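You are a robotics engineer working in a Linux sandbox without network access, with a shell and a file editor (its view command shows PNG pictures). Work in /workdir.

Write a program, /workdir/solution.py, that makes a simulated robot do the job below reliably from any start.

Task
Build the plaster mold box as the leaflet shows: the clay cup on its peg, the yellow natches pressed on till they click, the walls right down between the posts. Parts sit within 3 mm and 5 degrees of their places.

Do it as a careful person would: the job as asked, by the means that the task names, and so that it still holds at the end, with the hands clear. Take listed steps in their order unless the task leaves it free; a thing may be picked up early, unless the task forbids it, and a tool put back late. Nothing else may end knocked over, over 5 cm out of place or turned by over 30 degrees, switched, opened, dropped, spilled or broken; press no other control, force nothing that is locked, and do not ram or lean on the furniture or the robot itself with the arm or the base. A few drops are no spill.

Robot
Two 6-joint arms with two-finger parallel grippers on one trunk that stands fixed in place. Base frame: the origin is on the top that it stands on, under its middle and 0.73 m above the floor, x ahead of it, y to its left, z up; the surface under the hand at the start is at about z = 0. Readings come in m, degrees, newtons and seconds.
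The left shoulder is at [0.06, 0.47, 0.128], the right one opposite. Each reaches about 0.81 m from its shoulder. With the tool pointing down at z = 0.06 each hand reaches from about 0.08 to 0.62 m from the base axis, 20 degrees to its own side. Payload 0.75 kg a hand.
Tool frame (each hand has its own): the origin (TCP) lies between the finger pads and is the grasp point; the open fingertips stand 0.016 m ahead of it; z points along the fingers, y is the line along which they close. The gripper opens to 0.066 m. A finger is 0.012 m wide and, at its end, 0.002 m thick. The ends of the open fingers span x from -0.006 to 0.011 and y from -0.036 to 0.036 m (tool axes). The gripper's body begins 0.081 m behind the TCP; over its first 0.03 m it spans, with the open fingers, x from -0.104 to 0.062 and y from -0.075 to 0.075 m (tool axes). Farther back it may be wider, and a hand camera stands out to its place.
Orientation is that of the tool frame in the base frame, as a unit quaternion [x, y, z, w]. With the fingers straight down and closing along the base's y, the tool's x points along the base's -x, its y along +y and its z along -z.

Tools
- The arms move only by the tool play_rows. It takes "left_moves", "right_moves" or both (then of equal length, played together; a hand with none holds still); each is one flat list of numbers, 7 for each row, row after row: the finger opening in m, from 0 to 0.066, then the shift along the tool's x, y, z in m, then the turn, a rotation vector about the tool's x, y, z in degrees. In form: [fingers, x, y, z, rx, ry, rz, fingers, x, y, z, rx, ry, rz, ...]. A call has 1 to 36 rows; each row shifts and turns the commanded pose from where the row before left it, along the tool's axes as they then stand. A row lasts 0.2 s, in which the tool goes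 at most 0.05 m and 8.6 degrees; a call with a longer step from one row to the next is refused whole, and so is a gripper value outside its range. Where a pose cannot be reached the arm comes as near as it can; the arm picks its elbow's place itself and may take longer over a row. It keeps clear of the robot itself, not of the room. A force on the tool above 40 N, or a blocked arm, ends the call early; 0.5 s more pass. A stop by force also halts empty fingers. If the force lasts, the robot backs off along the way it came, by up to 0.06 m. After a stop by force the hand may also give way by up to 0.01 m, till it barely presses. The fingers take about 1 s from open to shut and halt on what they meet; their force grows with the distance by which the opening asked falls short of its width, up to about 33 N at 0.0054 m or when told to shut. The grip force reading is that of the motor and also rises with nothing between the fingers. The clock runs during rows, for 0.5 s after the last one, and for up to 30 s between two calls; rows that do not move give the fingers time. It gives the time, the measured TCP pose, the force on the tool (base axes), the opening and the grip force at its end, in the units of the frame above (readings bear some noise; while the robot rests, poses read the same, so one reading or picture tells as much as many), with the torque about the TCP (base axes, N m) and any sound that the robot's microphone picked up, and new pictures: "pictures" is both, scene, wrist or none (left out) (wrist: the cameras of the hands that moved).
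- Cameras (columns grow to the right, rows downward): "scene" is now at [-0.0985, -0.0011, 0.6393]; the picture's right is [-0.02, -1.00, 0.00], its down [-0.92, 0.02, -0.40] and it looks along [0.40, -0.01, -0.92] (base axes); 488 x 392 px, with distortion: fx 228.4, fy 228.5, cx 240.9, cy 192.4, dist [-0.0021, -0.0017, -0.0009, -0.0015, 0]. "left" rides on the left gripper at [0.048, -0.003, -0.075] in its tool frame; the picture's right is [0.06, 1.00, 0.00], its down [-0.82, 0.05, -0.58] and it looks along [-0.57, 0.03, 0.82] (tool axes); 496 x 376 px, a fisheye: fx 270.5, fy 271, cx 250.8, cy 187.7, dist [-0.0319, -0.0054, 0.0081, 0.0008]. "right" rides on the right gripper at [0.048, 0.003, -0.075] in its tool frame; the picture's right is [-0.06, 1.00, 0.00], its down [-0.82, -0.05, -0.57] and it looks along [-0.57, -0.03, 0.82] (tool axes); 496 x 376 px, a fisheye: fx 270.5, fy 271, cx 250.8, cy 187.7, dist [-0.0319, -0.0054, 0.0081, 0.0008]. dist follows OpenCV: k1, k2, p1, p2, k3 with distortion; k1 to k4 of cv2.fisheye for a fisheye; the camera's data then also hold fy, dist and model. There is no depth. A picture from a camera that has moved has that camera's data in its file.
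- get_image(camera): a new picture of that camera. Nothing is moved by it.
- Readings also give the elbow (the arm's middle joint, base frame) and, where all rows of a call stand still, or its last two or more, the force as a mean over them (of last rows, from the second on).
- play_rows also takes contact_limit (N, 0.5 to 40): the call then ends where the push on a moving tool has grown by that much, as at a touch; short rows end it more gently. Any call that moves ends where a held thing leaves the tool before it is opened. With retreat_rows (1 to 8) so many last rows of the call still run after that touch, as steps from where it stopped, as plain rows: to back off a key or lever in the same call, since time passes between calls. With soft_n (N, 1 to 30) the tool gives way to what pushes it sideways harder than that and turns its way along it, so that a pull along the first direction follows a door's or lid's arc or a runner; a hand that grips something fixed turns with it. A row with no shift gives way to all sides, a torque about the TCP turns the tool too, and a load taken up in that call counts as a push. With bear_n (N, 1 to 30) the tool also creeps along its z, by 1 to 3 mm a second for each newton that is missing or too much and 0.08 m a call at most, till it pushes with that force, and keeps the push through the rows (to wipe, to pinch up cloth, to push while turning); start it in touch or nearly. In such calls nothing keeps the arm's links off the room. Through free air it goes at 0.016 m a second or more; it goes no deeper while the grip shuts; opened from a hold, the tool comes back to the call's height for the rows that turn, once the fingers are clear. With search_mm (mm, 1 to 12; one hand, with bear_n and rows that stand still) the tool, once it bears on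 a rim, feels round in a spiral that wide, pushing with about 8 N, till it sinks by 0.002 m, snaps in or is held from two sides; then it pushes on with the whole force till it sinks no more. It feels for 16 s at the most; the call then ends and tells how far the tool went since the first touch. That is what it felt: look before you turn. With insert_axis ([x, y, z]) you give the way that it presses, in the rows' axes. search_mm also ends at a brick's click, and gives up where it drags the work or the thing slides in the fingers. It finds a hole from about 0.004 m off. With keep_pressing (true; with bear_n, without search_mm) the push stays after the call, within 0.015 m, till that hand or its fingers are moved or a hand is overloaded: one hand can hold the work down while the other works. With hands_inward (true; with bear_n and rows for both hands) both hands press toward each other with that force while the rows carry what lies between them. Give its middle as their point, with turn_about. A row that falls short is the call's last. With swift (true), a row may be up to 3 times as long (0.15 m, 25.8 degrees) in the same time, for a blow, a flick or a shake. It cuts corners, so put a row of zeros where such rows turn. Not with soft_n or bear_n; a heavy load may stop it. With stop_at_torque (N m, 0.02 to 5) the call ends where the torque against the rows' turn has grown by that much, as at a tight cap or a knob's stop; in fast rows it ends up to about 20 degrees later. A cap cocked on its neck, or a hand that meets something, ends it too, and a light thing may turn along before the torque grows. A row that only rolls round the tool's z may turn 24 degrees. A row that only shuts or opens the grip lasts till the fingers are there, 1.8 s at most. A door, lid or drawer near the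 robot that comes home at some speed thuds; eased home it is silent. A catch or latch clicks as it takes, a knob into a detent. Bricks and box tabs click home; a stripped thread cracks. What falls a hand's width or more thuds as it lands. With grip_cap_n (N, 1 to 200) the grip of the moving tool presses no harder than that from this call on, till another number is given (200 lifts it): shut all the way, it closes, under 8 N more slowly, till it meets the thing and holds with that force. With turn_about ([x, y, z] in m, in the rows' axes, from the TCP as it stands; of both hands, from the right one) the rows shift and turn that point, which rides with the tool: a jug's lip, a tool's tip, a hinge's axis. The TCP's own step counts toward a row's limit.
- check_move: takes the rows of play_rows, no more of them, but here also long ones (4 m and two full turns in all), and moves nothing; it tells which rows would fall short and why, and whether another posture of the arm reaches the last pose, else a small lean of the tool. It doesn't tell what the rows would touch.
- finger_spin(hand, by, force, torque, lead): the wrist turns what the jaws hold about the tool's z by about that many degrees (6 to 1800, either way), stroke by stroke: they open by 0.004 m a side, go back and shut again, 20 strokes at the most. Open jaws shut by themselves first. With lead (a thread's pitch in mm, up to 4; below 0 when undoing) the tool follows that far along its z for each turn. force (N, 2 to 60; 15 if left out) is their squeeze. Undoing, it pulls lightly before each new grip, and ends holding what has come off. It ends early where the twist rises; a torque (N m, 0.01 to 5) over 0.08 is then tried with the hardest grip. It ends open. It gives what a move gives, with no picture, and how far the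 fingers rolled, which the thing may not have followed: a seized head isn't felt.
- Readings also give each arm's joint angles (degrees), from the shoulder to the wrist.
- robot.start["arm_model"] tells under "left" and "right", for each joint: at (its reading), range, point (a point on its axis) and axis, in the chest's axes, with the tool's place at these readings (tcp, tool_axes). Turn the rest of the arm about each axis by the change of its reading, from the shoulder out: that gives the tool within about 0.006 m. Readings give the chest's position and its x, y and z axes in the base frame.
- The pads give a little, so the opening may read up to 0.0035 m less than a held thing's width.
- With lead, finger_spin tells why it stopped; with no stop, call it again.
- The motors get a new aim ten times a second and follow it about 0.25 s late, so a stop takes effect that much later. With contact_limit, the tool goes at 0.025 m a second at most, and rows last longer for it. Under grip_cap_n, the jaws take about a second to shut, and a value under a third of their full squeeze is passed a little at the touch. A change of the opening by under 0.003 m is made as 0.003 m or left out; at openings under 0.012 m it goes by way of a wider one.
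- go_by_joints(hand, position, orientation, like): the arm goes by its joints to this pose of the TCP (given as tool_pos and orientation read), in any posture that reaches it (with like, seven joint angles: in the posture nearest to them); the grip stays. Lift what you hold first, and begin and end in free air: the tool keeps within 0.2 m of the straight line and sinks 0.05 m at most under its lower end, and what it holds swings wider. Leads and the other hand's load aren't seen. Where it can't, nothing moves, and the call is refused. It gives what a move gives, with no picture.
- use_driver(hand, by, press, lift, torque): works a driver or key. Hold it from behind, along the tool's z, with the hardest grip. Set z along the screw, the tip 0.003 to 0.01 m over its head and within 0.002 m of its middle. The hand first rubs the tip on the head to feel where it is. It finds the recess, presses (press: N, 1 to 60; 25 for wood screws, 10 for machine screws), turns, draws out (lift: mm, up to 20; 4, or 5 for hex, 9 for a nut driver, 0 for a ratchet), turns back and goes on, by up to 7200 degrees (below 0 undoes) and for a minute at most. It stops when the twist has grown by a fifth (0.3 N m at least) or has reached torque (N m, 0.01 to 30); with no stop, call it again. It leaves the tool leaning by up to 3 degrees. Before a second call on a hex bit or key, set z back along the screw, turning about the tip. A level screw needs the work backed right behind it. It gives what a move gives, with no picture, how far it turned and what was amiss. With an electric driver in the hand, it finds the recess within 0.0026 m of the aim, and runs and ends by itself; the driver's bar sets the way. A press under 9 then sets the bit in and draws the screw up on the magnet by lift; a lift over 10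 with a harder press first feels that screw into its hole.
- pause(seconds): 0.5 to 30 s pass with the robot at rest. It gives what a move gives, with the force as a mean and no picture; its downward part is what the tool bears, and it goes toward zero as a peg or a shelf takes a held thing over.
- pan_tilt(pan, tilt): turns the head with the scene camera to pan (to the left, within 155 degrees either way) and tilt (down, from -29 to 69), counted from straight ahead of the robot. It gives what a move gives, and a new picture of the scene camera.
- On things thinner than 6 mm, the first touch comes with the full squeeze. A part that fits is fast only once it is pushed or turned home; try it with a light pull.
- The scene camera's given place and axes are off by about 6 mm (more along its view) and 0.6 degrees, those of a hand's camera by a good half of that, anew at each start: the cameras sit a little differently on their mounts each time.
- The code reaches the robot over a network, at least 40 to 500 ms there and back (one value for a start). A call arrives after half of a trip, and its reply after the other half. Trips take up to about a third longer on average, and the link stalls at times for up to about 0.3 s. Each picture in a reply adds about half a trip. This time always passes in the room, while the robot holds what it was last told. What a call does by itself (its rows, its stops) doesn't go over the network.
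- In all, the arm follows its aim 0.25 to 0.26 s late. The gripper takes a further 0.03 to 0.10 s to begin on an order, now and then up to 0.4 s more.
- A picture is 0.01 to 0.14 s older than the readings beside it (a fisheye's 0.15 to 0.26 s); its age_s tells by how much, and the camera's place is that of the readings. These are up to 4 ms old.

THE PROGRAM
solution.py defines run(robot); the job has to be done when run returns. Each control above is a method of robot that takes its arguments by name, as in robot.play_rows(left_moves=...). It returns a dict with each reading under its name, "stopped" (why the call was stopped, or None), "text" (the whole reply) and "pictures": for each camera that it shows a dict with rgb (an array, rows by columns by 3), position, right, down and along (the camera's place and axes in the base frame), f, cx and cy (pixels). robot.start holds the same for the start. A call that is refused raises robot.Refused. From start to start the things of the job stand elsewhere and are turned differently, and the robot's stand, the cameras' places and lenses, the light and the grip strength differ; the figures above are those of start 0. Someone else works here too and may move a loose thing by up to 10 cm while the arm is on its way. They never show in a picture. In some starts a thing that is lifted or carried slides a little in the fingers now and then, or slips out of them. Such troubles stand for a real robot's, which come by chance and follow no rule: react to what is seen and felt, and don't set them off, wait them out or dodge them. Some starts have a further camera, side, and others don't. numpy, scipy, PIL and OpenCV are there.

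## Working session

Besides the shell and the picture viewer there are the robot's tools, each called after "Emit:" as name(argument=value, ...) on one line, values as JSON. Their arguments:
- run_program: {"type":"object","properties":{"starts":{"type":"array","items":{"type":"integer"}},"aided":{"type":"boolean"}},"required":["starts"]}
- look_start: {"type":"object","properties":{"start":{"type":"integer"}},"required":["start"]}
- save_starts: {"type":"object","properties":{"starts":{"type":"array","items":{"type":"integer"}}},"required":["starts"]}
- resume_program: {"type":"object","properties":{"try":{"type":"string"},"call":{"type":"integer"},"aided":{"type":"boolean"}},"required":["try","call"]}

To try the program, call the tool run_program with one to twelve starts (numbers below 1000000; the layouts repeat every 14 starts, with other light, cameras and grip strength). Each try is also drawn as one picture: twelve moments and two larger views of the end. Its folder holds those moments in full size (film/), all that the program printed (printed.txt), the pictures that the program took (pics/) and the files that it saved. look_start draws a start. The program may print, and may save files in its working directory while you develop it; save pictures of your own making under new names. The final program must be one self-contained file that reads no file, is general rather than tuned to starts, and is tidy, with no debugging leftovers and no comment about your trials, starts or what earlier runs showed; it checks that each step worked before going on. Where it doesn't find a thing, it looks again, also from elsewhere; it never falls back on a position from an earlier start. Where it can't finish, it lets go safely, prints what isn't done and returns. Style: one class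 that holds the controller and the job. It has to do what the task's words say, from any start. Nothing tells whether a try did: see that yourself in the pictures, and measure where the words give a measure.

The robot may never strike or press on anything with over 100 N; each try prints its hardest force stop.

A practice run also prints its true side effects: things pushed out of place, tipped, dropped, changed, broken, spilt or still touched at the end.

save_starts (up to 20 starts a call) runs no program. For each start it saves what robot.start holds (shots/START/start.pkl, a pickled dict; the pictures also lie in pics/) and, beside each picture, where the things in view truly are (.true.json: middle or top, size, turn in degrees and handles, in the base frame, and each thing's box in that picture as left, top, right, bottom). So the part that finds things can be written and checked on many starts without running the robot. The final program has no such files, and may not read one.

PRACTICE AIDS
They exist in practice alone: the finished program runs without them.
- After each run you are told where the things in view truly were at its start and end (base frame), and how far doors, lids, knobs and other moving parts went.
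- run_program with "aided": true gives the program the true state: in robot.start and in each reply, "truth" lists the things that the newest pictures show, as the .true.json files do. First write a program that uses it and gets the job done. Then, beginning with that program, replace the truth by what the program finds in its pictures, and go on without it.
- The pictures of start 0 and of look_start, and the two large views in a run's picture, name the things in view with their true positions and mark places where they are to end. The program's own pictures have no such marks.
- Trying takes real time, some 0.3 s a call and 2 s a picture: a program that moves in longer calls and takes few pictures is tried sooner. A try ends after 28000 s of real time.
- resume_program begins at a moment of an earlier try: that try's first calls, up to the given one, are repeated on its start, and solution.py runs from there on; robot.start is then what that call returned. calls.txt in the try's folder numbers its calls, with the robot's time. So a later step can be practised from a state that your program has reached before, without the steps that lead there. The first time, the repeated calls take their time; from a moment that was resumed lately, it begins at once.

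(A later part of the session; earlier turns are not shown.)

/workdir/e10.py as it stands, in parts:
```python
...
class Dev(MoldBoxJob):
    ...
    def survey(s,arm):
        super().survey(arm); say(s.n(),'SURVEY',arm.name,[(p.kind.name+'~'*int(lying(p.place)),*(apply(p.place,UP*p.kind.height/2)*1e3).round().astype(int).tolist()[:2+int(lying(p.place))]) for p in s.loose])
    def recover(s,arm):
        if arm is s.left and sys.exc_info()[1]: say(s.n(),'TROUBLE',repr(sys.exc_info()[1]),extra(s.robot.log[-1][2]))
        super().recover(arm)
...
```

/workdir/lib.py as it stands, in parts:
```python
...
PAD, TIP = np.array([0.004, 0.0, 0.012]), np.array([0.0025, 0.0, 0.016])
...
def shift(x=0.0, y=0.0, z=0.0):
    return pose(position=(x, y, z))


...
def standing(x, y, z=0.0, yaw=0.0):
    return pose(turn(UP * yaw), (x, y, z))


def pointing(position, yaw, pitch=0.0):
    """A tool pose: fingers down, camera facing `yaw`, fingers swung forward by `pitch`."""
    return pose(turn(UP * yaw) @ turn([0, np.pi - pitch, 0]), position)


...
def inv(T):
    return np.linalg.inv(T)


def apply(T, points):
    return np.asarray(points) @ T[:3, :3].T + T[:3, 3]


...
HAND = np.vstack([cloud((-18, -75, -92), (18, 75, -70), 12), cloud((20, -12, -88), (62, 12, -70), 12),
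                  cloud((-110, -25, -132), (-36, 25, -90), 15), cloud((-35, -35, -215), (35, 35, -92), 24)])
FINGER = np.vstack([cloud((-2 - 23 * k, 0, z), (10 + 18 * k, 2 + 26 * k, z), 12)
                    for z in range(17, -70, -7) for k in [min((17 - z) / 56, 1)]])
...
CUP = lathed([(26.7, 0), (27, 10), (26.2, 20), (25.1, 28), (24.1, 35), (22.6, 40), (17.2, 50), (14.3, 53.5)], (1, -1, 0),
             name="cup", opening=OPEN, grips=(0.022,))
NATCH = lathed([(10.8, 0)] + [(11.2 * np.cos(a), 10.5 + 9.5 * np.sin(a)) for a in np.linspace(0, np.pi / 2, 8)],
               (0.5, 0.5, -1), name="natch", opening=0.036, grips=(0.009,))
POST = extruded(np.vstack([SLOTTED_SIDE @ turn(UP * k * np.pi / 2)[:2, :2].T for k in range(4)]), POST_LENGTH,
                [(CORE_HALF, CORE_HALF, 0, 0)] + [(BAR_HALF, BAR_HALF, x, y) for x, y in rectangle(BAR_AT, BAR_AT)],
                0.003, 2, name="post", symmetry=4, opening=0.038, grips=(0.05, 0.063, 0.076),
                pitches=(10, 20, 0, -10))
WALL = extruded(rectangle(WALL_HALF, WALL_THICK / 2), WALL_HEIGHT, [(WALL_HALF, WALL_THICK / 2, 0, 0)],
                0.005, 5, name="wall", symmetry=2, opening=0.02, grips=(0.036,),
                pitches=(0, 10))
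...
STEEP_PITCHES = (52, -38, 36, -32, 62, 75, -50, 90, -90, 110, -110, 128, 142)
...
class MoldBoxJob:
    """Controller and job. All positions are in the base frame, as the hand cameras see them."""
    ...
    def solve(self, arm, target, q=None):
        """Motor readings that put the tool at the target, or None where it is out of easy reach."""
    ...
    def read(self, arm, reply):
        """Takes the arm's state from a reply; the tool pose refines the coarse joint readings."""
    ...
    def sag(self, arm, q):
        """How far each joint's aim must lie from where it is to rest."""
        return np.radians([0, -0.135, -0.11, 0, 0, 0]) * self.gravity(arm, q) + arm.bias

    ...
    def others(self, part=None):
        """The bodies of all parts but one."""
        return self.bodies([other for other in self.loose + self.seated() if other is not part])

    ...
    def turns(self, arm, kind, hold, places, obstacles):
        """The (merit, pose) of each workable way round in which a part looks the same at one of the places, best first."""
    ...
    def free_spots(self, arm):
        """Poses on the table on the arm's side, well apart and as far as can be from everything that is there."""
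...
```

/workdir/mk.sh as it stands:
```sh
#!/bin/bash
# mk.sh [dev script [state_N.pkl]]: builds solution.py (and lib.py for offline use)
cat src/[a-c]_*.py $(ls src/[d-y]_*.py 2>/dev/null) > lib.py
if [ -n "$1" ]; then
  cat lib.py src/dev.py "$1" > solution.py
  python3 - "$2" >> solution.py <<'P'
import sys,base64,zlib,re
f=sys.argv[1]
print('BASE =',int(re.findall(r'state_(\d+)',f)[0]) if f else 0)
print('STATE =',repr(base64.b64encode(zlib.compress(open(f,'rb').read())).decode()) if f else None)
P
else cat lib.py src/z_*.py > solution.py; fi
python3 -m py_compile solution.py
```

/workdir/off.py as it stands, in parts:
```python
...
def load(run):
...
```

View /workdir/runs/029_start55/film.png

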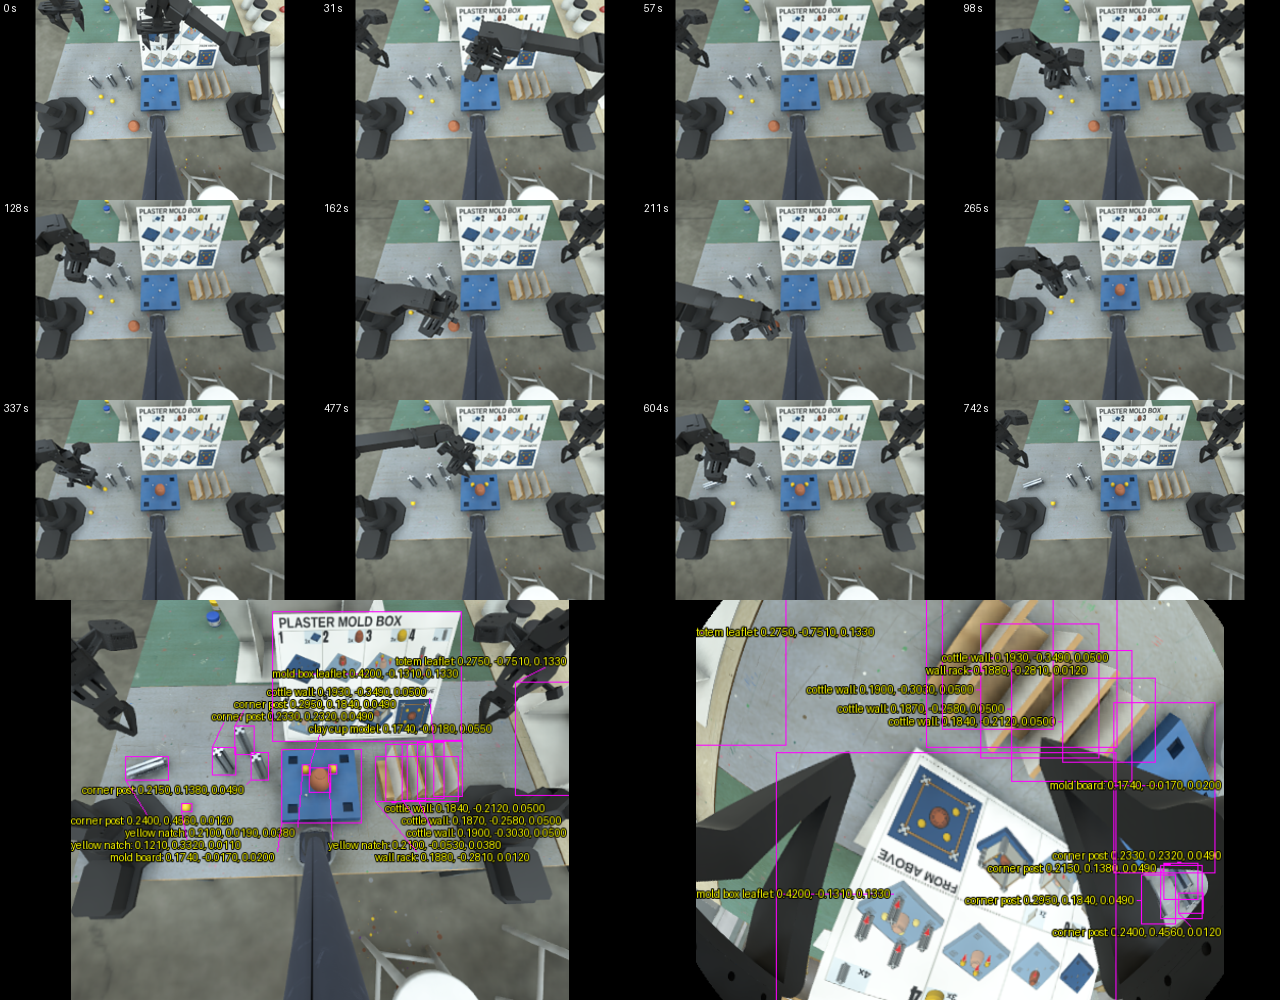

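```bash
cd /workdir && for b in 016 017 018 019 020 022; do ls -d runs/${b}_* 2>/dev/null | wc -l; done; grep -H "LOST" runs/01[6-9]_*/dev.txt runs/02[02]_*/dev.txt | cut -c1-220; echo; grep -H "SLID" runs/019_*/dev.txt runs/02[02]_*/dev.txt | cut -c1-150
```

```text
1
12
1
12
12
12
runs/017_start23/dev.txt:210    HOLD LOST w 0.005 [] [243, -18, 66, 90.0, 1]
runs/019_start26/dev.txt:272    HOLD LOST w 0.0049 [] [243, 33, 149, -90.0, 0]
runs/019_start26/dev.txt:280    HOLD LOST w 0.0049 [] [164, -250, 52, -37.0, 0]
runs/019_start28/dev.txt:237    HOLD LOST w 0.0048 [] [244, -18, 164, 90.0, 0]
runs/019_start28/dev.txt:237    HOLD LOST w 0.0048 [] [244, -18, 164, 90.0, 0]
runs/020_start34/dev.txt:175    HOLD LOST w 0.0 [] [215, 187, 12, -109.0, 90]

runs/019_start16/dev.txt:40    hold SLID [ 0.3  0.  -3.3 -0.  -0.7  0. ] q 0.88 w 0.049 at   [57, 184, 146, -76.0, 0]
runs/019_start16/dev.txt:171    hold SLID [ 4.1  0.7 -0.   0.6 -3.2  0.1] q 0.98 w 0.0235 at [ 2.9  0.9  9.8 -0.  -2.9  0.2]  [104, -85, 69, -179.0, 2
runs/019_start16/dev.txt:286    hold SLID [ 0.6  0.2  3.2 -0.1 -0.6 -0.1] q 0.90 w 0.005 at   [244, -17, 66, 90.0, 0]
runs/019_start16/dev.txt:287    hold SLID [-0.9  0.2 -2.6 -0.   0.9  0.1] q 0.91 w 0.005 at   [244, -17, 158, 91.0, 0]
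runs/019_start17/dev.txt:130    hold SLID [ 0.2  0.  -3.   0.1  0.5 -0.3] q 0.94* w 0.0235 at   [241, -87, 170, 180.0, 1]
runs/019_start17/dev.txt:162    hold SLID [ 2.3  0.3  0.1  0.3 -2.6  0.2] q 0.92 w 0.0235 at [ 0.5 -0.3  8.4 -0.1 -2.6  0.3]  [104, -85, 68, 0.0, 3]
runs/019_start17/dev.txt:319    hold SLID [-1.8 -0.2 -1.4 -0.   3.  -0.1] q 1.00 w 0.0051 at   [104, -17, 162, 90.0, 3]
runs/019_start20/dev.txt:118    hold SLID [-0.1 -0.1 -2.6 -0.1  0.5 -0.3] q 0.81* w 0.0235 at   [244, -37, 173, 180.0, 0]
runs/019_start20/dev.txt:123    hold SLID [ 2.6  0.1  0.   0.2 -2.2 -0.2] q 0.90 w 0.0235 at [ 1.5 -0.6  8.5 -0.3 -2.2 -0.1]  [243, -36, 68, -180.0, 1
runs/019_start23/dev.txt:157    hold SLID [ 3.   0.5 -0.1  0.4 -2.   0.1] q 0.96 w 0.0234 at [ 2.8 -0.   8.9 -0.  -2.2  0.2]  [104, -86, 68, -90.0, 1]
runs/019_start26/dev.txt:100    hold SLID [ 0.  -0.1 -3.1  0.   0.   0. ] q 0.95 w 0.0205 at   [153, 345, 133, 102.0, 0]
runs/019_start26/dev.txt:128    hold SLID [ 2.6  0.3  0.1  0.4 -2.7  0.1] q 0.92* w 0.0236 at [ 1.2 -0.4  7.   0.1 -2.2  0.1]  [243, -35, 66, -180.0, 
runs/019_start26/dev.txt:153    hold SLID [ 3.1 -0.2  0.1 -0.4 -3.1 -0.1] q 0.96 w 0.0236 at [ 0.4  1.3  7.1 -0.  -2.7  0.1]  [102, -36, 66, 0.0, 3]
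runs/019_start26/dev.txt:185    hold SLID [ -0.1   1.5 -25.    1.1  -0.2   0.1] q 1.00* w 0.0236 at   [252, 208, 149, -113.0, 1]
runs/019_start26/dev.txt:195    hold SLID [ 2.4  0.9 -0.1  0.6 -1.7  0.2] q 0.98 w 0.0236 at [ 0.6 -0.5  7.2  0.3 -1.2  0.1]  [103, 104, 67, -90.0, 1]
runs/019_start29/dev.txt:52    hold SLID [ 0.  -0.  -3.4  0.  -0.1  0. ] q 0.90 w 0.0496 at [-0.8  0.4 11.8  0.  -0.1  0.1]  [174, -16, 67, -121.0, 1]
runs/019_start29/dev.txt:148    hold SLID [-0.1 -0.1 -2.7 -0.2  0.  -0. ] q 0.94 w 0.0235 at   [165, 208, 171, -116.0, 0]
runs/019_start29/dev.txt:201    hold SLID [-0.3  0.  -2.7  0.   0.  -0.1] q 0.98* w 0.0235 at [ 2.9  2.1 21.5  6.8 -7.  -0.1]  [100, 57, 80, -90.0, 10
runs/019_start30/dev.txt:175    hold SLID [-15.2  -0.   -4.6   0.1  18.9  -0. ] q 0.69* w 0.0235 at   [266, 268, 173, -88.0, 0]
runs/019_start30/dev.txt:181    hold SLID [ 12.3  -0.    8.4  -0.  -17.8  -0.1] q 0.88* w 0.0235 at [ 13.4  -0.7  60.8  -7.1 -24.6   1.1]  [236, 58, 1
runs/019_start30/dev.txt:193    hold SLID [ 2.8 -0.8 -0.  -0.9 -3.   0. ] q 0.85 w 0.0235 at [ 1.1  0.7  7.9 -0.6 -2.4  0.5]  [242, 54, 67, -90.0, 2]
runs/020_start21/dev.txt:108    hold SLID [ 0.  -0.1 -3.7  0.   0.   0. ] q 0.95 w 0.0207 at   [78, 338, 134, 122.0, 0]
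runs/020_start21/dev.txt:294    hold SLID [-0.4 -0.2  3.2 -0.6 -0.5  0.2] q 0.75 w 0.0051 at   [182, -199, 50, -12.0, 0]
runs/020_start21/dev.txt:295    hold SLID [-0.1 -0.2 -3.2  0.2  0.8 -0.2] q 0.92* w 0.0051 at   [182, -200, 159, -12.0, 0]
runs/020_start26/dev.txt:96    hold SLID [-0.1 -0.1 -2.8  0.  -0.   0. ] q 0.98 w 0.0205 at   [153, 346, 136, 102.0, 0]
runs/020_start26/dev.txt:274    hold SLID [-1.7 -0.1 -2.1 -0.2  2.8  0. ] q 1.00 w 0.0049 at   [245, 31, 163, -89.0, 3]
runs/020_start28/dev.txt:77    hold SLID [-0.   0.1  3.9 -0.   0.  -0. ] q 0.85 w 0.0207 at [  3.3   0.2 108.2  -0.2  -1.5   0.9]  [214, -57, 145, 124
runs/020_start28/dev.txt:192    hold SLID [ 2.6  0.3 -0.1  0.3 -1.8  0.2] q 0.92 w 0.0235 at [ 1.9 -0.1  7.7 -0.2 -2.  -0.1]  [104, -85, 67, -90.0, 1]
runs/020_start28/dev.txt:299    hold SLID [ 3.9 -0.3 -4.6  0.1 -6.2  0.1] q 0.95* w 0.0048 at   [147, -286, 163, 0.0, 0]
runs/020_start28/dev.txt:301    hold SLID [-3.2  0.2  4.8 -0.1  5.9 -0.2] q 0.94* w 0.0048 at   [246, -17, 169, 90.0, 6]
runs/020_start30/dev.txt:145    hold SLID [ 2.6  0.2 -0.2  0.  -0.9 -0. ] q 0.86* w 0.0235 at [ 2.   0.7  0.2  0.2 -0.5 -0.1]  [243, -87, 59, -180.0, 
runs/020_start35/dev.txt:109    hold SLID [-0.  -0.1 -4.1  0.   0.   0. ] q 0.95 w 0.0207 at   [77, 338, 135, 123.0, 0]
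runs/020_start35/dev.txt:231    hold SLID [-0.5  0.2  2.6  0.4 -0.1  0.1] q 0.88 w 0.0048 at   [182, -200, 50, -11.0, 1]
runs/020_start37/dev.txt:130    hold SLID [ 2.5  0.6 -0.1  0.7 -2.2 -0.1] q 0.90 w 0.0235 at [ 0.8  0.4  7.2  0.5 -2.2 -0.4]  [243, -85, 66, -90.0, 2]
runs/020_start38/dev.txt:152    hold SLID [ 2.7  0.2  0.   0.1 -1.9  0.1] q 0.94 w 0.0235 at [ 1.3  0.3 -0.4  0.1 -1.9 -0. ]  [104, -85, 59, -90.0, 2]
runs/020_start38/dev.txt:237    hold SLID [ 0.9  0.6  3.4 -0.2 -0.5 -0.1] q 1.00 w 0.0049 at   [244, -17, 66, 90.0, 0]
runs/020_start38/dev.txt:238    hold SLID [-0.2  0.3 -3.2 -0.   0.5  0. ] q 0.97 w 0.0049 at   [245, -18, 160, 90.0, 0]
runs/020_start39/dev.txt:194    hold SLID [-0.1 -0.  -3.5 -0.   0.5 -0.1] q 0.90* w 0.0234 at   [108, 56, 170, -180.0, 0]
runs/020_start39/dev.txt:225    hold SLID [ 4.5 -0.1 -5.2  0.  -6.8 -0. ] q 0.95* w 0.005 at   [94, -186, 162, 21.0, 0]
runs/020_start39/dev.txt:227    hold SLID [-3.2 -0.   4.4 -0.1  4.9 -0.1] q 0.85* w 0.005 at   [245, -14, 168, 90.0, 7]
runs/020_start39/dev.txt:308    hold SLID [ 4.4 -0.2 -5.2  0.1 -6.7 -0.2] q 0.95* w 0.005 at   [143, -315, 163, 21.0, 0]
runs/020_start39/dev.txt:310    hold SLID [-3.2  0.   5.8  0.1  4.8 -0.1] q 0.83* w 0.005 at   [102, -16, 169, 90.0, 7]
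runs/020_start39/dev.txt:328    hold SLID [ 4.1 -0.2 -4.6  0.1 -6.1 -0. ] q 0.97* w 0.005 at   [110, -229, 165, 21.0, 0]
runs/020_start39/dev.txt:330    hold SLID [-3.2  0.1  4.   0.   4.7 -0.1] q 0.85* w 0.005 at   [175, -87, 167, 0.0, 6]
runs/020_start40/dev.txt:108    hold SLID [ 0.  -0.1 -3.3  0.  -0.  -0. ] q 0.97 w 0.0208 at   [153, 345, 135, 102.0, 0]
runs/020_start40/dev.txt:139    hold SLID [ 4.5  0.6  0.2  0.6 -3.9  0. ] q 0.98* w 0.0234 at [ 2.8  0.2  7.7  0.2 -3.8 -0. ]  [243, -35, 67, -180.0, 
runs/020_start40/dev.txt:153    hold SLID [ 0.3  0.2 -3.2  0.2 -0.3 -0.1] q 0.92 w 0.0234 at   [102, -35, 171, 0.0, 0]
runs/022_start44/dev.txt:79    hold SLID [ 0.  -0.  -3.3 -0.  -0.  -0. ] q 1.00 w 0.0202 at   [211, 20, 133, -120.0, 0]
runs/022_start44/dev.txt:168    hold SLID [-2.1 -0.1  0.2 -0.1  2.5 -0. ] q 0.98 w 0.0235 at [  0.2 -11.2  17.9  -1.    1.9  -0.2]  [93, -88, 77, -180
runs/022_start44/dev.txt:255    hold SLID [-0.8 -0.  -3.  -0.   1.  -0. ] q 1.00 w 0.005 at [-0.4 -0.7 70.9 -0.   1.3  0. ]  [244, -17, 137, 90.0, 1]
runs/022_start44/dev.txt:275    hold SLID [ -0.4  -0.  -17.7   0.    0.2  -0.1] q 0.97* w 0.005 at   [244, -18, 147, 90.0, 0]
runs/022_start47/dev.txt:42    hold SLID [-0.2  0.  -4.4 -0.   0.6 -0. ] q 0.97 w 0.0503 at   [41, 197, 148, -100.0, 0]
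runs/022_start47/dev.txt:70    hold SLID [ 0.  -0.   5.7 -0.  -0.  -0. ] q 1.00 w 0.0205 at [ -2.    1.2 107.2  -0.1  -0.3   0.3]  [210, -52, 145, 120
runs/022_start49/dev.txt:222    hold SLID [ 3.2  0.5  0.   0.4 -2.2  0.2] q 0.92 w 0.0233 at [ 2.8  0.7  8.1 -0.1 -2.5  0.1]  [104, -86, 68, -90.0, 1]
runs/022_start50/dev.txt:171    hold SLID [  1.6   0.5 -30.3   0.4  -0.    0.1] q 0.90* w 0.0234 at   [239, 321, 144, -99.0, 1]
runs/022_start50/dev.txt:181    hold SLID [ 5.  -0.2  0.8 -0.2 -3.6 -0. ] q 1.00 w 0.0234 at [-6.2 -0.8 17.9 -0.6 -2.5 -0.5]  [95, -37, 77, -90.0, 3]
runs/022_start50/dev.txt:187    hold SLID [ 5.4  0.3  0.5  0.2 -3.8  0.1] q 1.00 w 0.0234 at [-6.3 -0.8 17.9 -0.2 -2.7 -0.1]  [95, -37, 77, -90.0, 3]
runs/022_start50/dev.txt:210    hold SLID [ 5.1 -0.6  0.3 -0.4 -3.5  0. ] q 0.96 w 0.0234 at [-6.2 -0.8 17.6 -0.8 -2.5 -0.3]  [95, -37, 77, -90.0, 3]
runs/022_start50/dev.txt:211    hold SLID [ 3.  -0.1  0.2 -0.  -1.8  0.1] q 0.84* w 0.0234 at [ -3.8  -0.6 115.8  -0.9  -4.4   0.1]  [94, -37, 175, -9
runs/022_start50/dev.txt:217    hold SLID [-3.  -0.1 -0.1 -0.1  1.9  0. ] q 0.87* w 0.0234 at   [235, 319, 54, -99.0, 2]
runs/022_start50/dev.txt:285    hold SLID [ -0.1  -0.8 -32.   -0.5   0.1  -0.1] q 0.81* w 0.0234 at   [284, 406, 140, -52.0, 1]
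runs/022_start50/dev.txt:288    hold SLID [-0.5  0.8 -3.4  0.5  0.4  0.1] q 0.94 w 0.0234 at [ 2.5  4.1 47.7  7.5 -6.8 -0. ]  [242, 106, 106, -91.0, 1
runs/022_start50/dev.txt:338    hold SLID [-2.4  0.  -1.8 -0.1  3.3  0. ] q 0.78 w 0.0051 at   [190, -255, 161, -20.0, 4]
runs/022_start50/dev.txt:424    hold SLID [-1.8 -0.  -0.7  0.1  3.  -0.1] q 1.00 w 0.0051 at   [104, 33, 161, 90.0, 3]
runs/022_start51/dev.txt:148    hold SLID [ -1.2  -0.1 -24.7  -0.1   0.5  -0.2] q 0.92* w 0.0235 at   [242, 332, 149, -90.0, 0]
runs/022_start51/dev.txt:159    hold SLID [ 7.   1.6  0.1  1.1 -4.6  0.1] q 0.99* w 0.0235 at [ 4.4  0.1  3.4  0.7 -4.   0.3]  [103, -85, 63, -179.0, 
runs/022_start51/dev.txt:275    hold SLID [-1.9  0.1 -2.8  0.2  3.4  0. ] q 1.00 w 0.0051 at   [244, -18, 162, 90.0, 3]
runs/022_start52/dev.txt:161    hold SLID [ 2.7  1.1 -0.1  1.1 -2.6  0.3] q 0.96 w 0.0236 at [ 0.8  0.6  6.3  0.7 -2.4  0.3]  [103, -85, 66, -90.0, 2]
runs/022_start52/dev.txt:202    hold SLID [ 0.4  0.  -3.8  0.   0.1  0. ] q 0.96* w 0.0236 at   [103, 52, 170, -90.0, 0]
runs/022_start52/dev.txt:299    hold SLID [-2.7  0.  -1.6  0.2  3.9 -0.1] q 0.97 w 0.0049 at   [104, -16, 159, 90.0, 4]
```

```bash
cd /workdir && sed -n 176,181p runs/027_start55/calls.txt | cut -c1-150; cp runs/027_start55/state_165.pkl /tmp/state_178.pkl; cp runs/027_start58/state_155.pkl /tmp/state_169.pkl; cat e10.py > e11.py; cat >> e11.py <<'E'
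class Dev(Dev):
    def main(s):
        a=s.left; s.read(a,s.robot.start); a.aim=a.q+s.sag(a,a.q); a.anchored=False; a.opening=0.0; a.held=None; s.retrying=True
        s.recover(a); s.survey(a); super().main()
E
./mk.sh e11.py /tmp/state_178.pkl
```

```text
176 479.9 s play_rows
177 481.6 s play_rows
178 484.2 s play_rows
179 485.8 s play_rows
180 487.9 s play_rows
181 492.2 s play_rows
```

Emit:
resume_program(try="027_start55", call=178, aided=true)

```text
start 55: the program ran to its end; ended at 1142 s after 229 calls; force stops 0; side effects: none; picture: runs/030_start55/film.png
truly, at the start (base frame, m): clay cup model middle [-0.001, 0.115, 0.027], turned -79.0 degrees; corner post middle [0.215, 0.138, 0.049], turned -79.0 degrees; corner post middle [0.233, 0.232, 0.049], turned -101.0 degrees; corner post middle [0.295, 0.184, 0.049], turned -73.0 degrees; corner post middle [0.225, 0.318, 0.049], turned -109.0 degrees; cottle wall middle [0.184, -0.212, 0.05], turned 4.0 degrees; cottle wall middle [0.187, -0.258, 0.05], turned 4.0 degrees; cottle wall middle [0.19, -0.303, 0.05], turned 4.0 degrees; cottle wall middle [0.193, -0.349, 0.05], turned 4.0 degrees; yellow natch middle [0.134, 0.234, 0.01], turned 122.0 degrees; yellow natch middle [0.161, 0.297, 0.01], turned 53.0 degrees; yellow natch middle [0.075, 0.336, 0.01], turned 70.0 degrees; mold box leaflet middle [0.42, -0.131, 0.133], turned -90.0 degrees; mold board middle [0.174, -0.017, 0.02], turned -90.0 degrees; wall rack middle [0.188, -0.281, 0.012], turned -86.0 degrees; kit box leaflet middle [0.648, 0.033, 0.133], turned 90.0 degrees
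truly, at the end (base frame, m): clay cup model middle [0.174, -0.017, 0.055], turned -106.0 degrees; corner post middle [0.215, 0.138, 0.049], turned -79.0 degrees; corner post middle [0.233, 0.232, 0.049], turned -101.0 degrees; corner post middle [0.295, 0.184, 0.049], turned -73.0 degrees; corner post middle [0.315, 0.382, 0.049], turned -110.0 degrees; cottle wall middle [0.184, -0.212, 0.05], turned 4.0 degrees; cottle wall middle [0.187, -0.258, 0.05], turned 4.0 degrees; cottle wall middle [0.19, -0.303, 0.05], turned 4.0 degrees; cottle wall middle [0.193, -0.349, 0.05], turned 4.0 degrees; yellow natch middle [0.21, -0.053, 0.038], turned 152.0 degrees; yellow natch middle [0.21, 0.019, 0.038], turned 118.0 degrees; yellow natch middle [0.224, 0.353, 0.011], turned 23.0 degrees; wall rack middle [0.188, -0.281, 0.012], turned -86.0 degrees; mold box leaflet middle [0.42, -0.131, 0.133], turned -90.0 degrees; mold board middle [0.174, -0.017, 0.02], turned -90.0 degrees; totem leaflet middle [0.275, -0.751, 0.133], turned 0.0 degrees
Another attempt at the natch 3: no natch was ready to be taken.
Another attempt at the natch 3: no natch was ready to be taken.
Another attempt at the natch 3: no natch was ready to be taken.
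Another attempt at the natch 3: no natch was ready to be taken.
Another attempt at the natch 3: no natch was ready to be taken.
Another attempt at the natch 3: no natch was ready to be taken.
Another attempt at the natch 3: no natch was ready to be taken.
Another attempt at the natch 3: no natch was ready to be taken.
Giving up: the natch 3 could not be put in place.
Not done: natch 3, far right post, near right post, far left post, near left post, left wall, far wall, near wall, right wall.
```

```bash
cd /workdir && cut -c1-230 runs/030_start55/dev.txt | head -70; ./mk.sh e11.py /tmp/state_169.pkl
```

```text
186 SURVEY left [('natch~', 82, 280, 11), ('post', 228, 316), ('post', 216, 135), ('post', 235, 229), ('post', 297, 181)]
186 CHOOSE 1 1 0 checks False 0.0s
186 CHOOSE 1 12 0 checks False 0.2s
186 CHOOSE 0 12 0 checks False 0.0s
187       passable True [ 83. 270.  10.] z [-0.05  0.38 -0.92] x [-0.12  0.91  0.39]
188       passable True [329. 377.  11.] z [-0.32  0.12 -0.94] x [-0.88  0.32  0.34]
188 PICK left natch [ 83. 270.  10. -65.] pitch -70 h 9 t 507.5
190    recheck [-1.7  0.2  0.1] q 1.00 s 1.00
191    recheck [ 1.2  0.4 -0.2] q 1.00 s 1.00
193    carried 2 [-0.6  0.1  0.1  0.1  0.1 -0.1]
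194    hold SLID [-2.8  0.4 -0.  -0.   0.  -0. ] q 0.90 w 0.0205 at   [81, 281, 11, 6.0, 90]
195    hold [-0.   0.   0.1 -0.  -0.  -0. ] q 0.95 w 0.0205 at   [80, 282, 174, 5.0, 90]
195    hold [-0.  0. -0. -0.  0. -0.] q 0.95 w 0.0205 at   [80, 282, 174, 5.0, 90]
196       passable True [329. 377.  11.] z [-0.32  0.12 -0.94] x [-0.88  0.32  0.34]
199    carried 2 [-0.3 -0.1  0.4 -0.1  0.2 -0.1]
200    hold [ 0.  -0.  -0.1 -0.   0.   0. ] q 0.88 w 0.0205 at   [316, 382, 18, 61.0, 93]
204 TROUBLE Trouble('no natch was ready to be taken') []
210 SURVEY left [('natch~', 319, 378, 10), ('post', 216, 135), ('post', 228, 316), ('post', 235, 229), ('post', 297, 181)]
210 CHOOSE 1 1 0 checks False 0.0s
210 CHOOSE 1 12 0 checks False 0.2s
211       passable True [228. 316.  -0.] z [ 0.16 -0.06 -0.98] x [-0.93  0.33 -0.17]
212       passable True [140. 200.   0.] z [ 0.   -0.17 -0.98] x [-0.    0.98 -0.17]
212 PICK left post [228. 316.  -0. -19.] pitch 10 h 50 t 577.9
214    recheck [0.2 0.1 0.2] q 0.98 s 1.00
215    recheck [ 0.1  0.2 -0.5] q 0.94 s 1.00
218    carried 3 [-0.6  0.5 -0.5  0.2  0.3 -0.4]
219    hold [ 0.8  0.   0.2  0.  -0.2  0. ] q 0.75 w 0.0234 at   [225, 318, 49, -109.0, 0]
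220    hold [-0.  -0.1 -0.  -0.   0.1  0.1] q 0.88 w 0.0234 at   [225, 318, 173, -109.0, 0]
220    hold [-0.  0.  0.  0. -0.  0.] q 0.88 w 0.0234 at   [225, 318, 173, -109.0, 0]
221       passable True [140. 320.   0.] z [ 0.1  -0.14 -0.99] x [-0.57  0.81 -0.17]
224    carried 2 [-0.9 -0.2 -0.2  0.1  0.1  0.3]
225    hold [-0.1  0.1  0.   0.   0.1 -0.1] q 0.88 w 0.0234 at   [136, 322, 53, -144.0, 0]
235 TROUBLE Trouble('no natch was ready to be taken') []
241 SURVEY left [('natch~', 319, 378, 11), ('post', 216, 135), ('post', 234, 229), ('post', 139, 320), ('post', 297, 181)]
241 CHOOSE 1 1 0 checks False 0.0s
241 CHOOSE 1 12 0 checks False 0.2s
241 CHOOSE 0 12 0 checks False 0.0s
242       passable True [329. 375.  10.] z [-0.41  0.12 -0.9 ] x [-0.87  0.26  0.43]
243       passable True [239. 347.  11.] z [-0.32  0.12 -0.94] x [-0.88  0.32  0.34]
243 PICK left natch [329. 375.  10. -13.] pitch -70 h 9 t 660.6
245    recheck [-1.4 -0.3 -0.2] q 1.00 s 1.00
246    recheck [-0.9  0.4 -0.3] q 1.00 s 1.00
249    carried 3 [ 0.8  0.2  0.3  0.   0.  -0.1]
250    hold [-0.4  0.3  0.   0.  -0.   0. ] q 0.90 w 0.0205 at   [316, 382, 11, 73.0, 90]
251    hold [-0.   0.   0.2  0.  -0.  -0. ] q 0.87 w 0.0205 at   [316, 381, 174, 72.0, 90]
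251    hold [-0.  0.  0. -0. -0. -0.] q 0.88 w 0.0205 at   [316, 381, 174, 72.0, 90]
252       passable True [239. 347.  11.] z [-0.32  0.12 -0.94] x [-0.88  0.32  0.34]
255    carried 2 [ 0.1 -0.6  0.6  0.  -0.1  0.2]
256    hold [-0.  -0.  -0.1  0.  -0.   0. ] q 0.87 w 0.0205 at   [226, 351, 18, 46.0, 97]
260 TROUBLE Trouble('no natch was ready to be taken') []
266 SURVEY left [('natch~', 227, 351, 10), ('post', 216, 135), ('post', 235, 229), ('post', 139, 320), ('post', 297, 181)]
266 CHOOSE 1 1 0 checks False 0.0s
266 CHOOSE 1 9 0 checks False 0.2s
267       passable True [139. 320.  -0.] z [ 0.1  -0.14 -0.98] x [-0.57  0.8  -0.17]
268       passable True [320. 380.   0.] z [ 0.16 -0.06 -0.98] x [-0.93  0.34 -0.17]
268 PICK left post [139. 320.  -0. -55.] pitch 10 h 50 t 734.6
270    recheck [0.4 0.3 0.1] q 0.77 s 1.00
271    recheck [0.1 0.4 0.8] q 0.92 s 1.00
274    carried 3 [-0.4  0.  -0.5 -0.1  0.1 -0.1]
275    hold [-0.4  0.2  0.5 -0.1  0.2 -0.1] q 0.98 w 0.0234 at   [137, 322, 49, -144.0, 0]
276    hold [ 0.3 -0.   0.  -0.  -0.2  0.2] q 0.90 w 0.0234 at   [137, 322, 173, -144.0, 0]
276    hold [ 0.   0.  -0.   0.   0.   0.1] q 0.90 w 0.0234 at   [137, 322, 173, -144.0, 0]
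277       passable True [320. 380.   0.] z [ 0.16 -0.06 -0.99] x [-0.93  0.34 -0.17]
280    carried 2 [-0.8 -0.1 -0.7  0.2  0.1 -0.2]
281    hold [-0.2  0.1 -0.1  0.   0.1 -0.2] q 0.83* w 0.0234 at   [315, 382, 52, -110.0, 0]
287 TROUBLE Trouble('no natch was ready to be taken') []
293 SURVEY left [('natch~', 227, 350, 10), ('post', 216, 135), ('post', 235, 229), ('post', 318, 380), ('post', 297, 181)]
293 CHOOSE 1 1 0 checks False 0.0s
293 CHOOSE 1 9 0 checks False 0.2s
294       passable True [318. 380.  -0.] z [ 0.16 -0.06 -0.98] x [-0.93  0.33 -0.17]
```

Emit:
resume_program(try="027_start58", call=169, aided=true)

```text
start 58: the program ran to its end; ended at 726 s after 80 calls; force stops 0; side effects: none; picture: runs/031_start58/film.png
truly, at the start (base frame, m): clay cup model middle [0.056, 0.183, 0.027], turned -79.0 degrees; corner post middle [0.219, 0.119, 0.049], turned -69.0 degrees; corner post middle [0.265, 0.149, 0.049], turned -76.0 degrees; corner post middle [0.268, 0.269, 0.049], turned -88.0 degrees; corner post middle [0.21, 0.362, 0.049], turned -97.0 degrees; cottle wall middle [0.194, -0.18, 0.05], turned 1.0 degrees; cottle wall middle [0.195, -0.226, 0.05], turned 1.0 degrees; cottle wall middle [0.195, -0.272, 0.05], turned 1.0 degrees; cottle wall middle [0.196, -0.318, 0.05], turned 1.0 degrees; yellow natch middle [0.205, 0.218, 0.01], turned 111.0 degrees; yellow natch middle [0.019, 0.339, 0.01], turned 124.0 degrees; yellow natch middle [0.133, 0.258, 0.01], turned 105.0 degrees; totem leaflet middle [0.275, -0.751, 0.133], turned 0.0 degrees; wall rack middle [0.195, -0.249, 0.012], turned -89.0 degrees; glaze jar middle [0.645, -0.72, 0.053], turned 14.0 degrees; mold box leaflet middle [0.408, -0.083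, 0.133], turned -91.0 degrees
truly, at the end (base frame, m): clay cup model middle [0.174, -0.017, 0.055], turned -62.0 degrees; corner post middle [0.219, 0.119, 0.049], turned -69.0 degrees; corner post middle [0.265, 0.149, 0.049], turned -76.0 degrees; corner post middle [0.268, 0.269, 0.049], turned -88.0 degrees; corner post middle [0.21, 0.362, 0.049], turned -97.0 degrees; cottle wall middle [0.194, -0.18, 0.05], turned 1.0 degrees; cottle wall middle [0.195, -0.226, 0.05], turned 1.0 degrees; cottle wall middle [0.195, -0.272, 0.05], turned 1.0 degrees; cottle wall middle [0.196, -0.318, 0.05], turned 1.0 degrees; yellow natch middle [0.21, 0.019, 0.038], turned -121.0 degrees; yellow natch middle [-0.017, 0.349, 0.01], turned 31.0 degrees; yellow natch middle [0.21, -0.053, 0.038], turned 150.0 degrees; wall rack middle [0.195, -0.249, 0.012], turned -89.0 degrees; mold box leaflet middle [0.408, -0.083, 0.133], turned -91.0 degrees; mold board middle [0.174, -0.017, 0.02], turned -90.0 degrees; totem leaflet middle [0.275, -0.751, 0.133], turned 0.0 degrees
Another attempt at the natch 3: no natch was ready to be taken.
Another attempt at the natch 3: no natch was ready to be taken.
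Another attempt at the natch 3: no natch was ready to be taken.
Another attempt at the natch 3: no natch was ready to be taken.
Another attempt at the natch 3: no natch was ready to be taken.
Another attempt at the natch 3: no natch was ready to be taken.
Another attempt at the natch 3: no natch was ready to be taken.
Another attempt at the natch 3: no natch was ready to be taken.
Giving up: the natch 3 could not be put in place.
Not done: natch 3, far right post, near right post, far left post, near left post, left wall, far wall, near wall, right wall.
```

```bash
cd /workdir && cut -c1-230 runs/031_start58/dev.txt | head -70
```

```text
177 SURVEY left [('natch~', -20, 348, 9), ('post', 209, 363), ('post', 220, 119), ('post', 268, 270), ('post', 266, 150)]
177 CHOOSE 1 1 0 checks False 0.0s
177 CHOOSE 1 12 0 checks False 0.1s
177 CHOOSE 0 12 0 checks False 0.0s
178       passable False [-24. 348.  18.] z [-0.17  0.31 -0.94] x [-0.87  0.4   0.29]
179       passable False [-24. 348.  18.] z [-0.22  0.16 -0.96] x [-0.94  0.21  0.26]
179 TROUBLE Trouble('no natch was ready to be taken') ["left hand would fall short: row 15, 16, 17, 18, 19, 20, 21 (row 15: the arm would meet the robot's body; short by 0.009 m and 0.0 degrees; no clear posture reaches the last p
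185 SURVEY left [('natch~', -20, 348, 9), ('post', 209, 363), ('post', 220, 119), ('post', 268, 270), ('post', 266, 149)]
185 CHOOSE 1 1 0 checks False 0.0s
185 CHOOSE 1 12 0 checks False 0.1s
185 CHOOSE 0 12 0 checks False 0.0s
186       passable False [-23. 348.  19.] z [-0.22  0.3  -0.93] x [-0.86  0.38  0.33]
187       passable False [-23. 348.  19.] z [-0.43  0.39 -0.82] x [-0.78  0.29  0.55]
187 TROUBLE Trouble('no natch was ready to be taken') ["left hand would fall short: row 14, 15, 16, 17, 18, 19, 20 (row 14: the arm would meet the robot's body; short by 0.01 m and 0.0 degrees; no clear posture reaches the last po
193 SURVEY left [('natch~', -19, 348, 9), ('post', 220, 119), ('post', 268, 270), ('post', 209, 363), ('post', 266, 149)]
193 CHOOSE 1 1 0 checks False 0.0s
193 CHOOSE 1 12 0 checks False 0.1s
193 CHOOSE 0 12 0 checks False 0.0s
194       passable False [-23. 349.  19.] z [-0.1   0.33 -0.94] x [-0.78  0.56  0.28]
195       passable False [-23. 349.  19.] z [-0.28  0.46 -0.84] x [-0.74  0.46  0.5 ]
196       passable False [-23. 349.  19.] z [-0.18  0.2  -0.96] x [-0.89  0.38  0.24]
197       passable False [-23. 349.  19.] z [-0.39  0.29 -0.88] x [-0.82  0.33  0.47]
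198       passable False [-23. 349.  19.] z [-0.62  0.37 -0.69] x [ 0.66 -0.22 -0.72]
198 CHOOSE 1 24 5 checks False 1.3s
198 TROUBLE Trouble('no natch was ready to be taken') ["left hand would fall short: row 15, 16, 17, 18, 19, 20, 21 (row 15: the arm would meet the robot's body; short by 0.009 m and 0.0 degrees; no clear posture reaches the last p
204 SURVEY left [('natch~', -20, 348, 9), ('post', 268, 270), ('post', 266, 149), ('post', 220, 119), ('post', 209, 363)]
204 CHOOSE 1 1 0 checks False 0.0s
204 CHOOSE 1 12 0 checks False 0.1s
204 CHOOSE 0 12 0 checks False 0.0s
205       passable False [-23. 348.  18.] z [-0.27  0.28 -0.92] x [-0.89  0.3   0.35]
205 CHOOSE 1 24 1 checks False 0.3s
205 TROUBLE Trouble('no natch was ready to be taken') ["left hand would fall short: row 15, 16, 17, 18, 19, 20, 21 (row 15: the arm would meet the robot's body; short by 0.009 m and 0.0 degrees; no clear posture reaches the last p
211 SURVEY left [('natch~', -20, 348, 9), ('post', 220, 119), ('post', 268, 270), ('post', 209, 363), ('post', 266, 149)]
211 CHOOSE 1 1 0 checks False 0.0s
211 CHOOSE 1 12 0 checks False 0.1s
211 CHOOSE 0 12 0 checks False 0.0s
212       passable False [-23. 349.  18.] z [-0.13  0.35 -0.93] x [-0.74  0.58  0.33]
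213       passable False [-23. 349.  18.] z [-0.43  0.31 -0.85] x [-0.78  0.35  0.52]
214       passable False [-23. 349.  18.] z [-0.22  0.22 -0.95] x [-0.86  0.42  0.3 ]
215       passable False [-23. 349.  18.] z [-0.65  0.41 -0.65] x [ 0.61 -0.24 -0.76]
215 CHOOSE 1 24 4 checks False 1.0s
215 TROUBLE Trouble('no natch was ready to be taken') ["left hand would fall short: row 15, 16, 17, 18, 19, 20, 21 (row 15: the arm would meet the robot's body; short by 0.011 m and 0.0 degrees; no clear posture reaches the last p
221 SURVEY left [('natch~', -20, 348, 10), ('post', 220, 119), ('post', 266, 149), ('post', 209, 363), ('post', 268, 270)]
221 CHOOSE 1 1 0 checks False 0.0s
221 CHOOSE 1 12 0 checks False 0.2s
221 CHOOSE 0 12 0 checks False 0.0s
222       passable False [-23. 349.  19.] z [-0.17  0.33 -0.93] x [-0.82  0.48  0.32]
223       passable False [-23. 349.  19.] z [-0.37  0.43 -0.82] x [-0.75  0.39  0.54]
224       passable False [-23. 349.  19.] z [-0.58  0.53 -0.62] x [ 0.6  -0.23 -0.77]
225       passable False [-23. 349.  19.] z [-0.25  0.19 -0.95] x [-0.91  0.3   0.29]
226       passable False [-23. 349.  19.] z [-0.46  0.25 -0.85] x [-0.82  0.25  0.51]
227       passable False [-23. 349.  19.] z [-0.69  0.32 -0.65] x [ 0.64 -0.16 -0.75]
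227 CHOOSE 1 24 6 checks False 1.5s
227 TROUBLE Trouble('no natch was ready to be taken') ["left hand would fall short: row 15, 16, 17, 18, 19, 20, 21 (row 15: the arm would meet the robot's body; short by 0.009 m and 0.0 degrees; no clear posture reaches the last p
233 SURVEY left [('natch~', -20, 348, 9), ('post', 220, 119), ('post', 209, 363), ('post', 268, 270), ('post', 266, 150)]
233 CHOOSE 1 1 0 checks False 0.0s
233 CHOOSE 1 12 0 checks False 0.1s
233 CHOOSE 0 12 0 checks False 0.0s
234       passable False [-24. 349.  18.] z [-0.1   0.33 -0.94] x [-0.81  0.52  0.26]
235       passable False [-24. 349.  18.] z [-0.17  0.19 -0.97] x [-0.91  0.34  0.23]
236       passable False [-24. 349.  18.] z [-0.39  0.26 -0.88] x [-0.84  0.28  0.46]
237       passable False [-24. 349.  18.] z [-0.63  0.34 -0.7 ] x [ 0.68 -0.19 -0.71]
237 CHOOSE 1 24 4 checks False 1.3s
237 TROUBLE Trouble('no natch was ready to be taken') ["left hand would fall short: row 15, 16, 17, 18, 19, 20, 21 (row 15: the arm would meet the robot's body; short by 0.008 m and 0.0 degrees; no clear posture reaches the last p
243 SURVEY left [('natch~', -20, 348, 9), ('post', 220, 119), ('post', 266, 149), ('post', 268, 270), ('post', 209, 363)]
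243 CHOOSE 1 1 0 checks False 0.0s
243 CHOOSE 1 12 0 checks False 0.1s
243 CHOOSE 0 12 0 checks False 0.0s
244       passable False [-24. 349.  18.] z [-0.13  0.32 -0.94] x [-0.85  0.45  0.27]
245       passable False [-24. 349.  18.] z [-0.19  0.17 -0.97] x [-0.94  0.26  0.24]
```

```bash
cd /workdir && ls runs/030_start55/*.pkl; cat > t56.py <<'E'
from off import *
import glob
job=MoldBoxJob.__new__(MoldBoxJob)
vars(job).update(pickle.load(open(sorted(glob.glob('runs/030_start55/state_*.pkl'))[-1],'rb')))
K={k.name:k for k in (CUP,NATCH,POST,WALL)}
for p in job.loose+job.goals: p.kind=K[p.kind.name]
arm=job.left; part=[p for p in job.loose if p.kind is NATCH][0]; print(part.place)
spots=job.free_spots(arm)
kind=NATCH
for pitch in STEEP_PITCHES:
    hold = shift(*PAD) @ inv(pointing((0, 0, 0.009), 0, np.radians(pitch)))
    print(pitch,len(job.turns(arm,kind,hold,[part.place],job.others(part))),len(job.turns(arm,kind,hold,spots,job.others())))
    if pitch in (52,-38):
      for P in [part.place@standing(0,0,0,y) for y in np.radians(np.arange(0,360,15))]+[spots[0]]:
        T=P@inv(hold); f=FINGER+(0,kind.opening/2,0)
        hz=apply(T,HAND)[:,2].min(); fz=apply(T,np.r_[f,f*(1,-1,1)])[:,2].min()
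        if fz>-0.006: print('   ',T[:3,2].round(2),round(hz*1e3),round(fz*1e3,1),job.solve(arm,T))
E
python3 t56.py
```

```text
runs/030_start55/log.pkl
runs/030_start55/state_186.pkl
runs/030_start55/state_407.pkl
[[ 0.16 -0.34 -0.93  0.24]
 [-0.06 -0.94  0.33  0.35]
 [-0.99  0.   -0.17  0.01]
 [ 0.    0.    0.    1.  ]]
52 0 157
    [ 0.7  -0.25 -0.67] -5 3.1 None
    [ 0.62 -0.44 -0.65] -12 -1.7 None
    [ 0.55 -0.61 -0.57] -19 -5.8 None
    [ 0.81  0.13 -0.57] -19 -5.8 [ 1.61  0.08  2.86 -1.26  1.04 -0.9 ]
    [ 0.76 -0.06 -0.65] -12 -1.7 [ 1.53 -0.13  2.99 -1.46  0.88 -0.73]
    [ 0.79  0.   -0.62] 14 1.2 [ 1.04  0.07  2.7  -1.79  0.78  2.65]
-38 0 159
    [ 0.88 -0.15 -0.45] -5 -1.6 [ 1.75  0.2   3.03 -1.62  1.11  2.93]
    [ 0.83 -0.3  -0.47] -1 3.2 None
    [ 0.77 -0.45 -0.45] -5 -1.6 None
    [-0.62  0.   -0.79] 19 1.4 [0.39 0.49 1.77 0.22 1.52 0.29]
36 0 172
-32 0 167
62 0 0
75 0 0
-50 0 0
90 1 0
-90 3 0
110 2 0
-110 3 0
128 0 0
142 0 0
```

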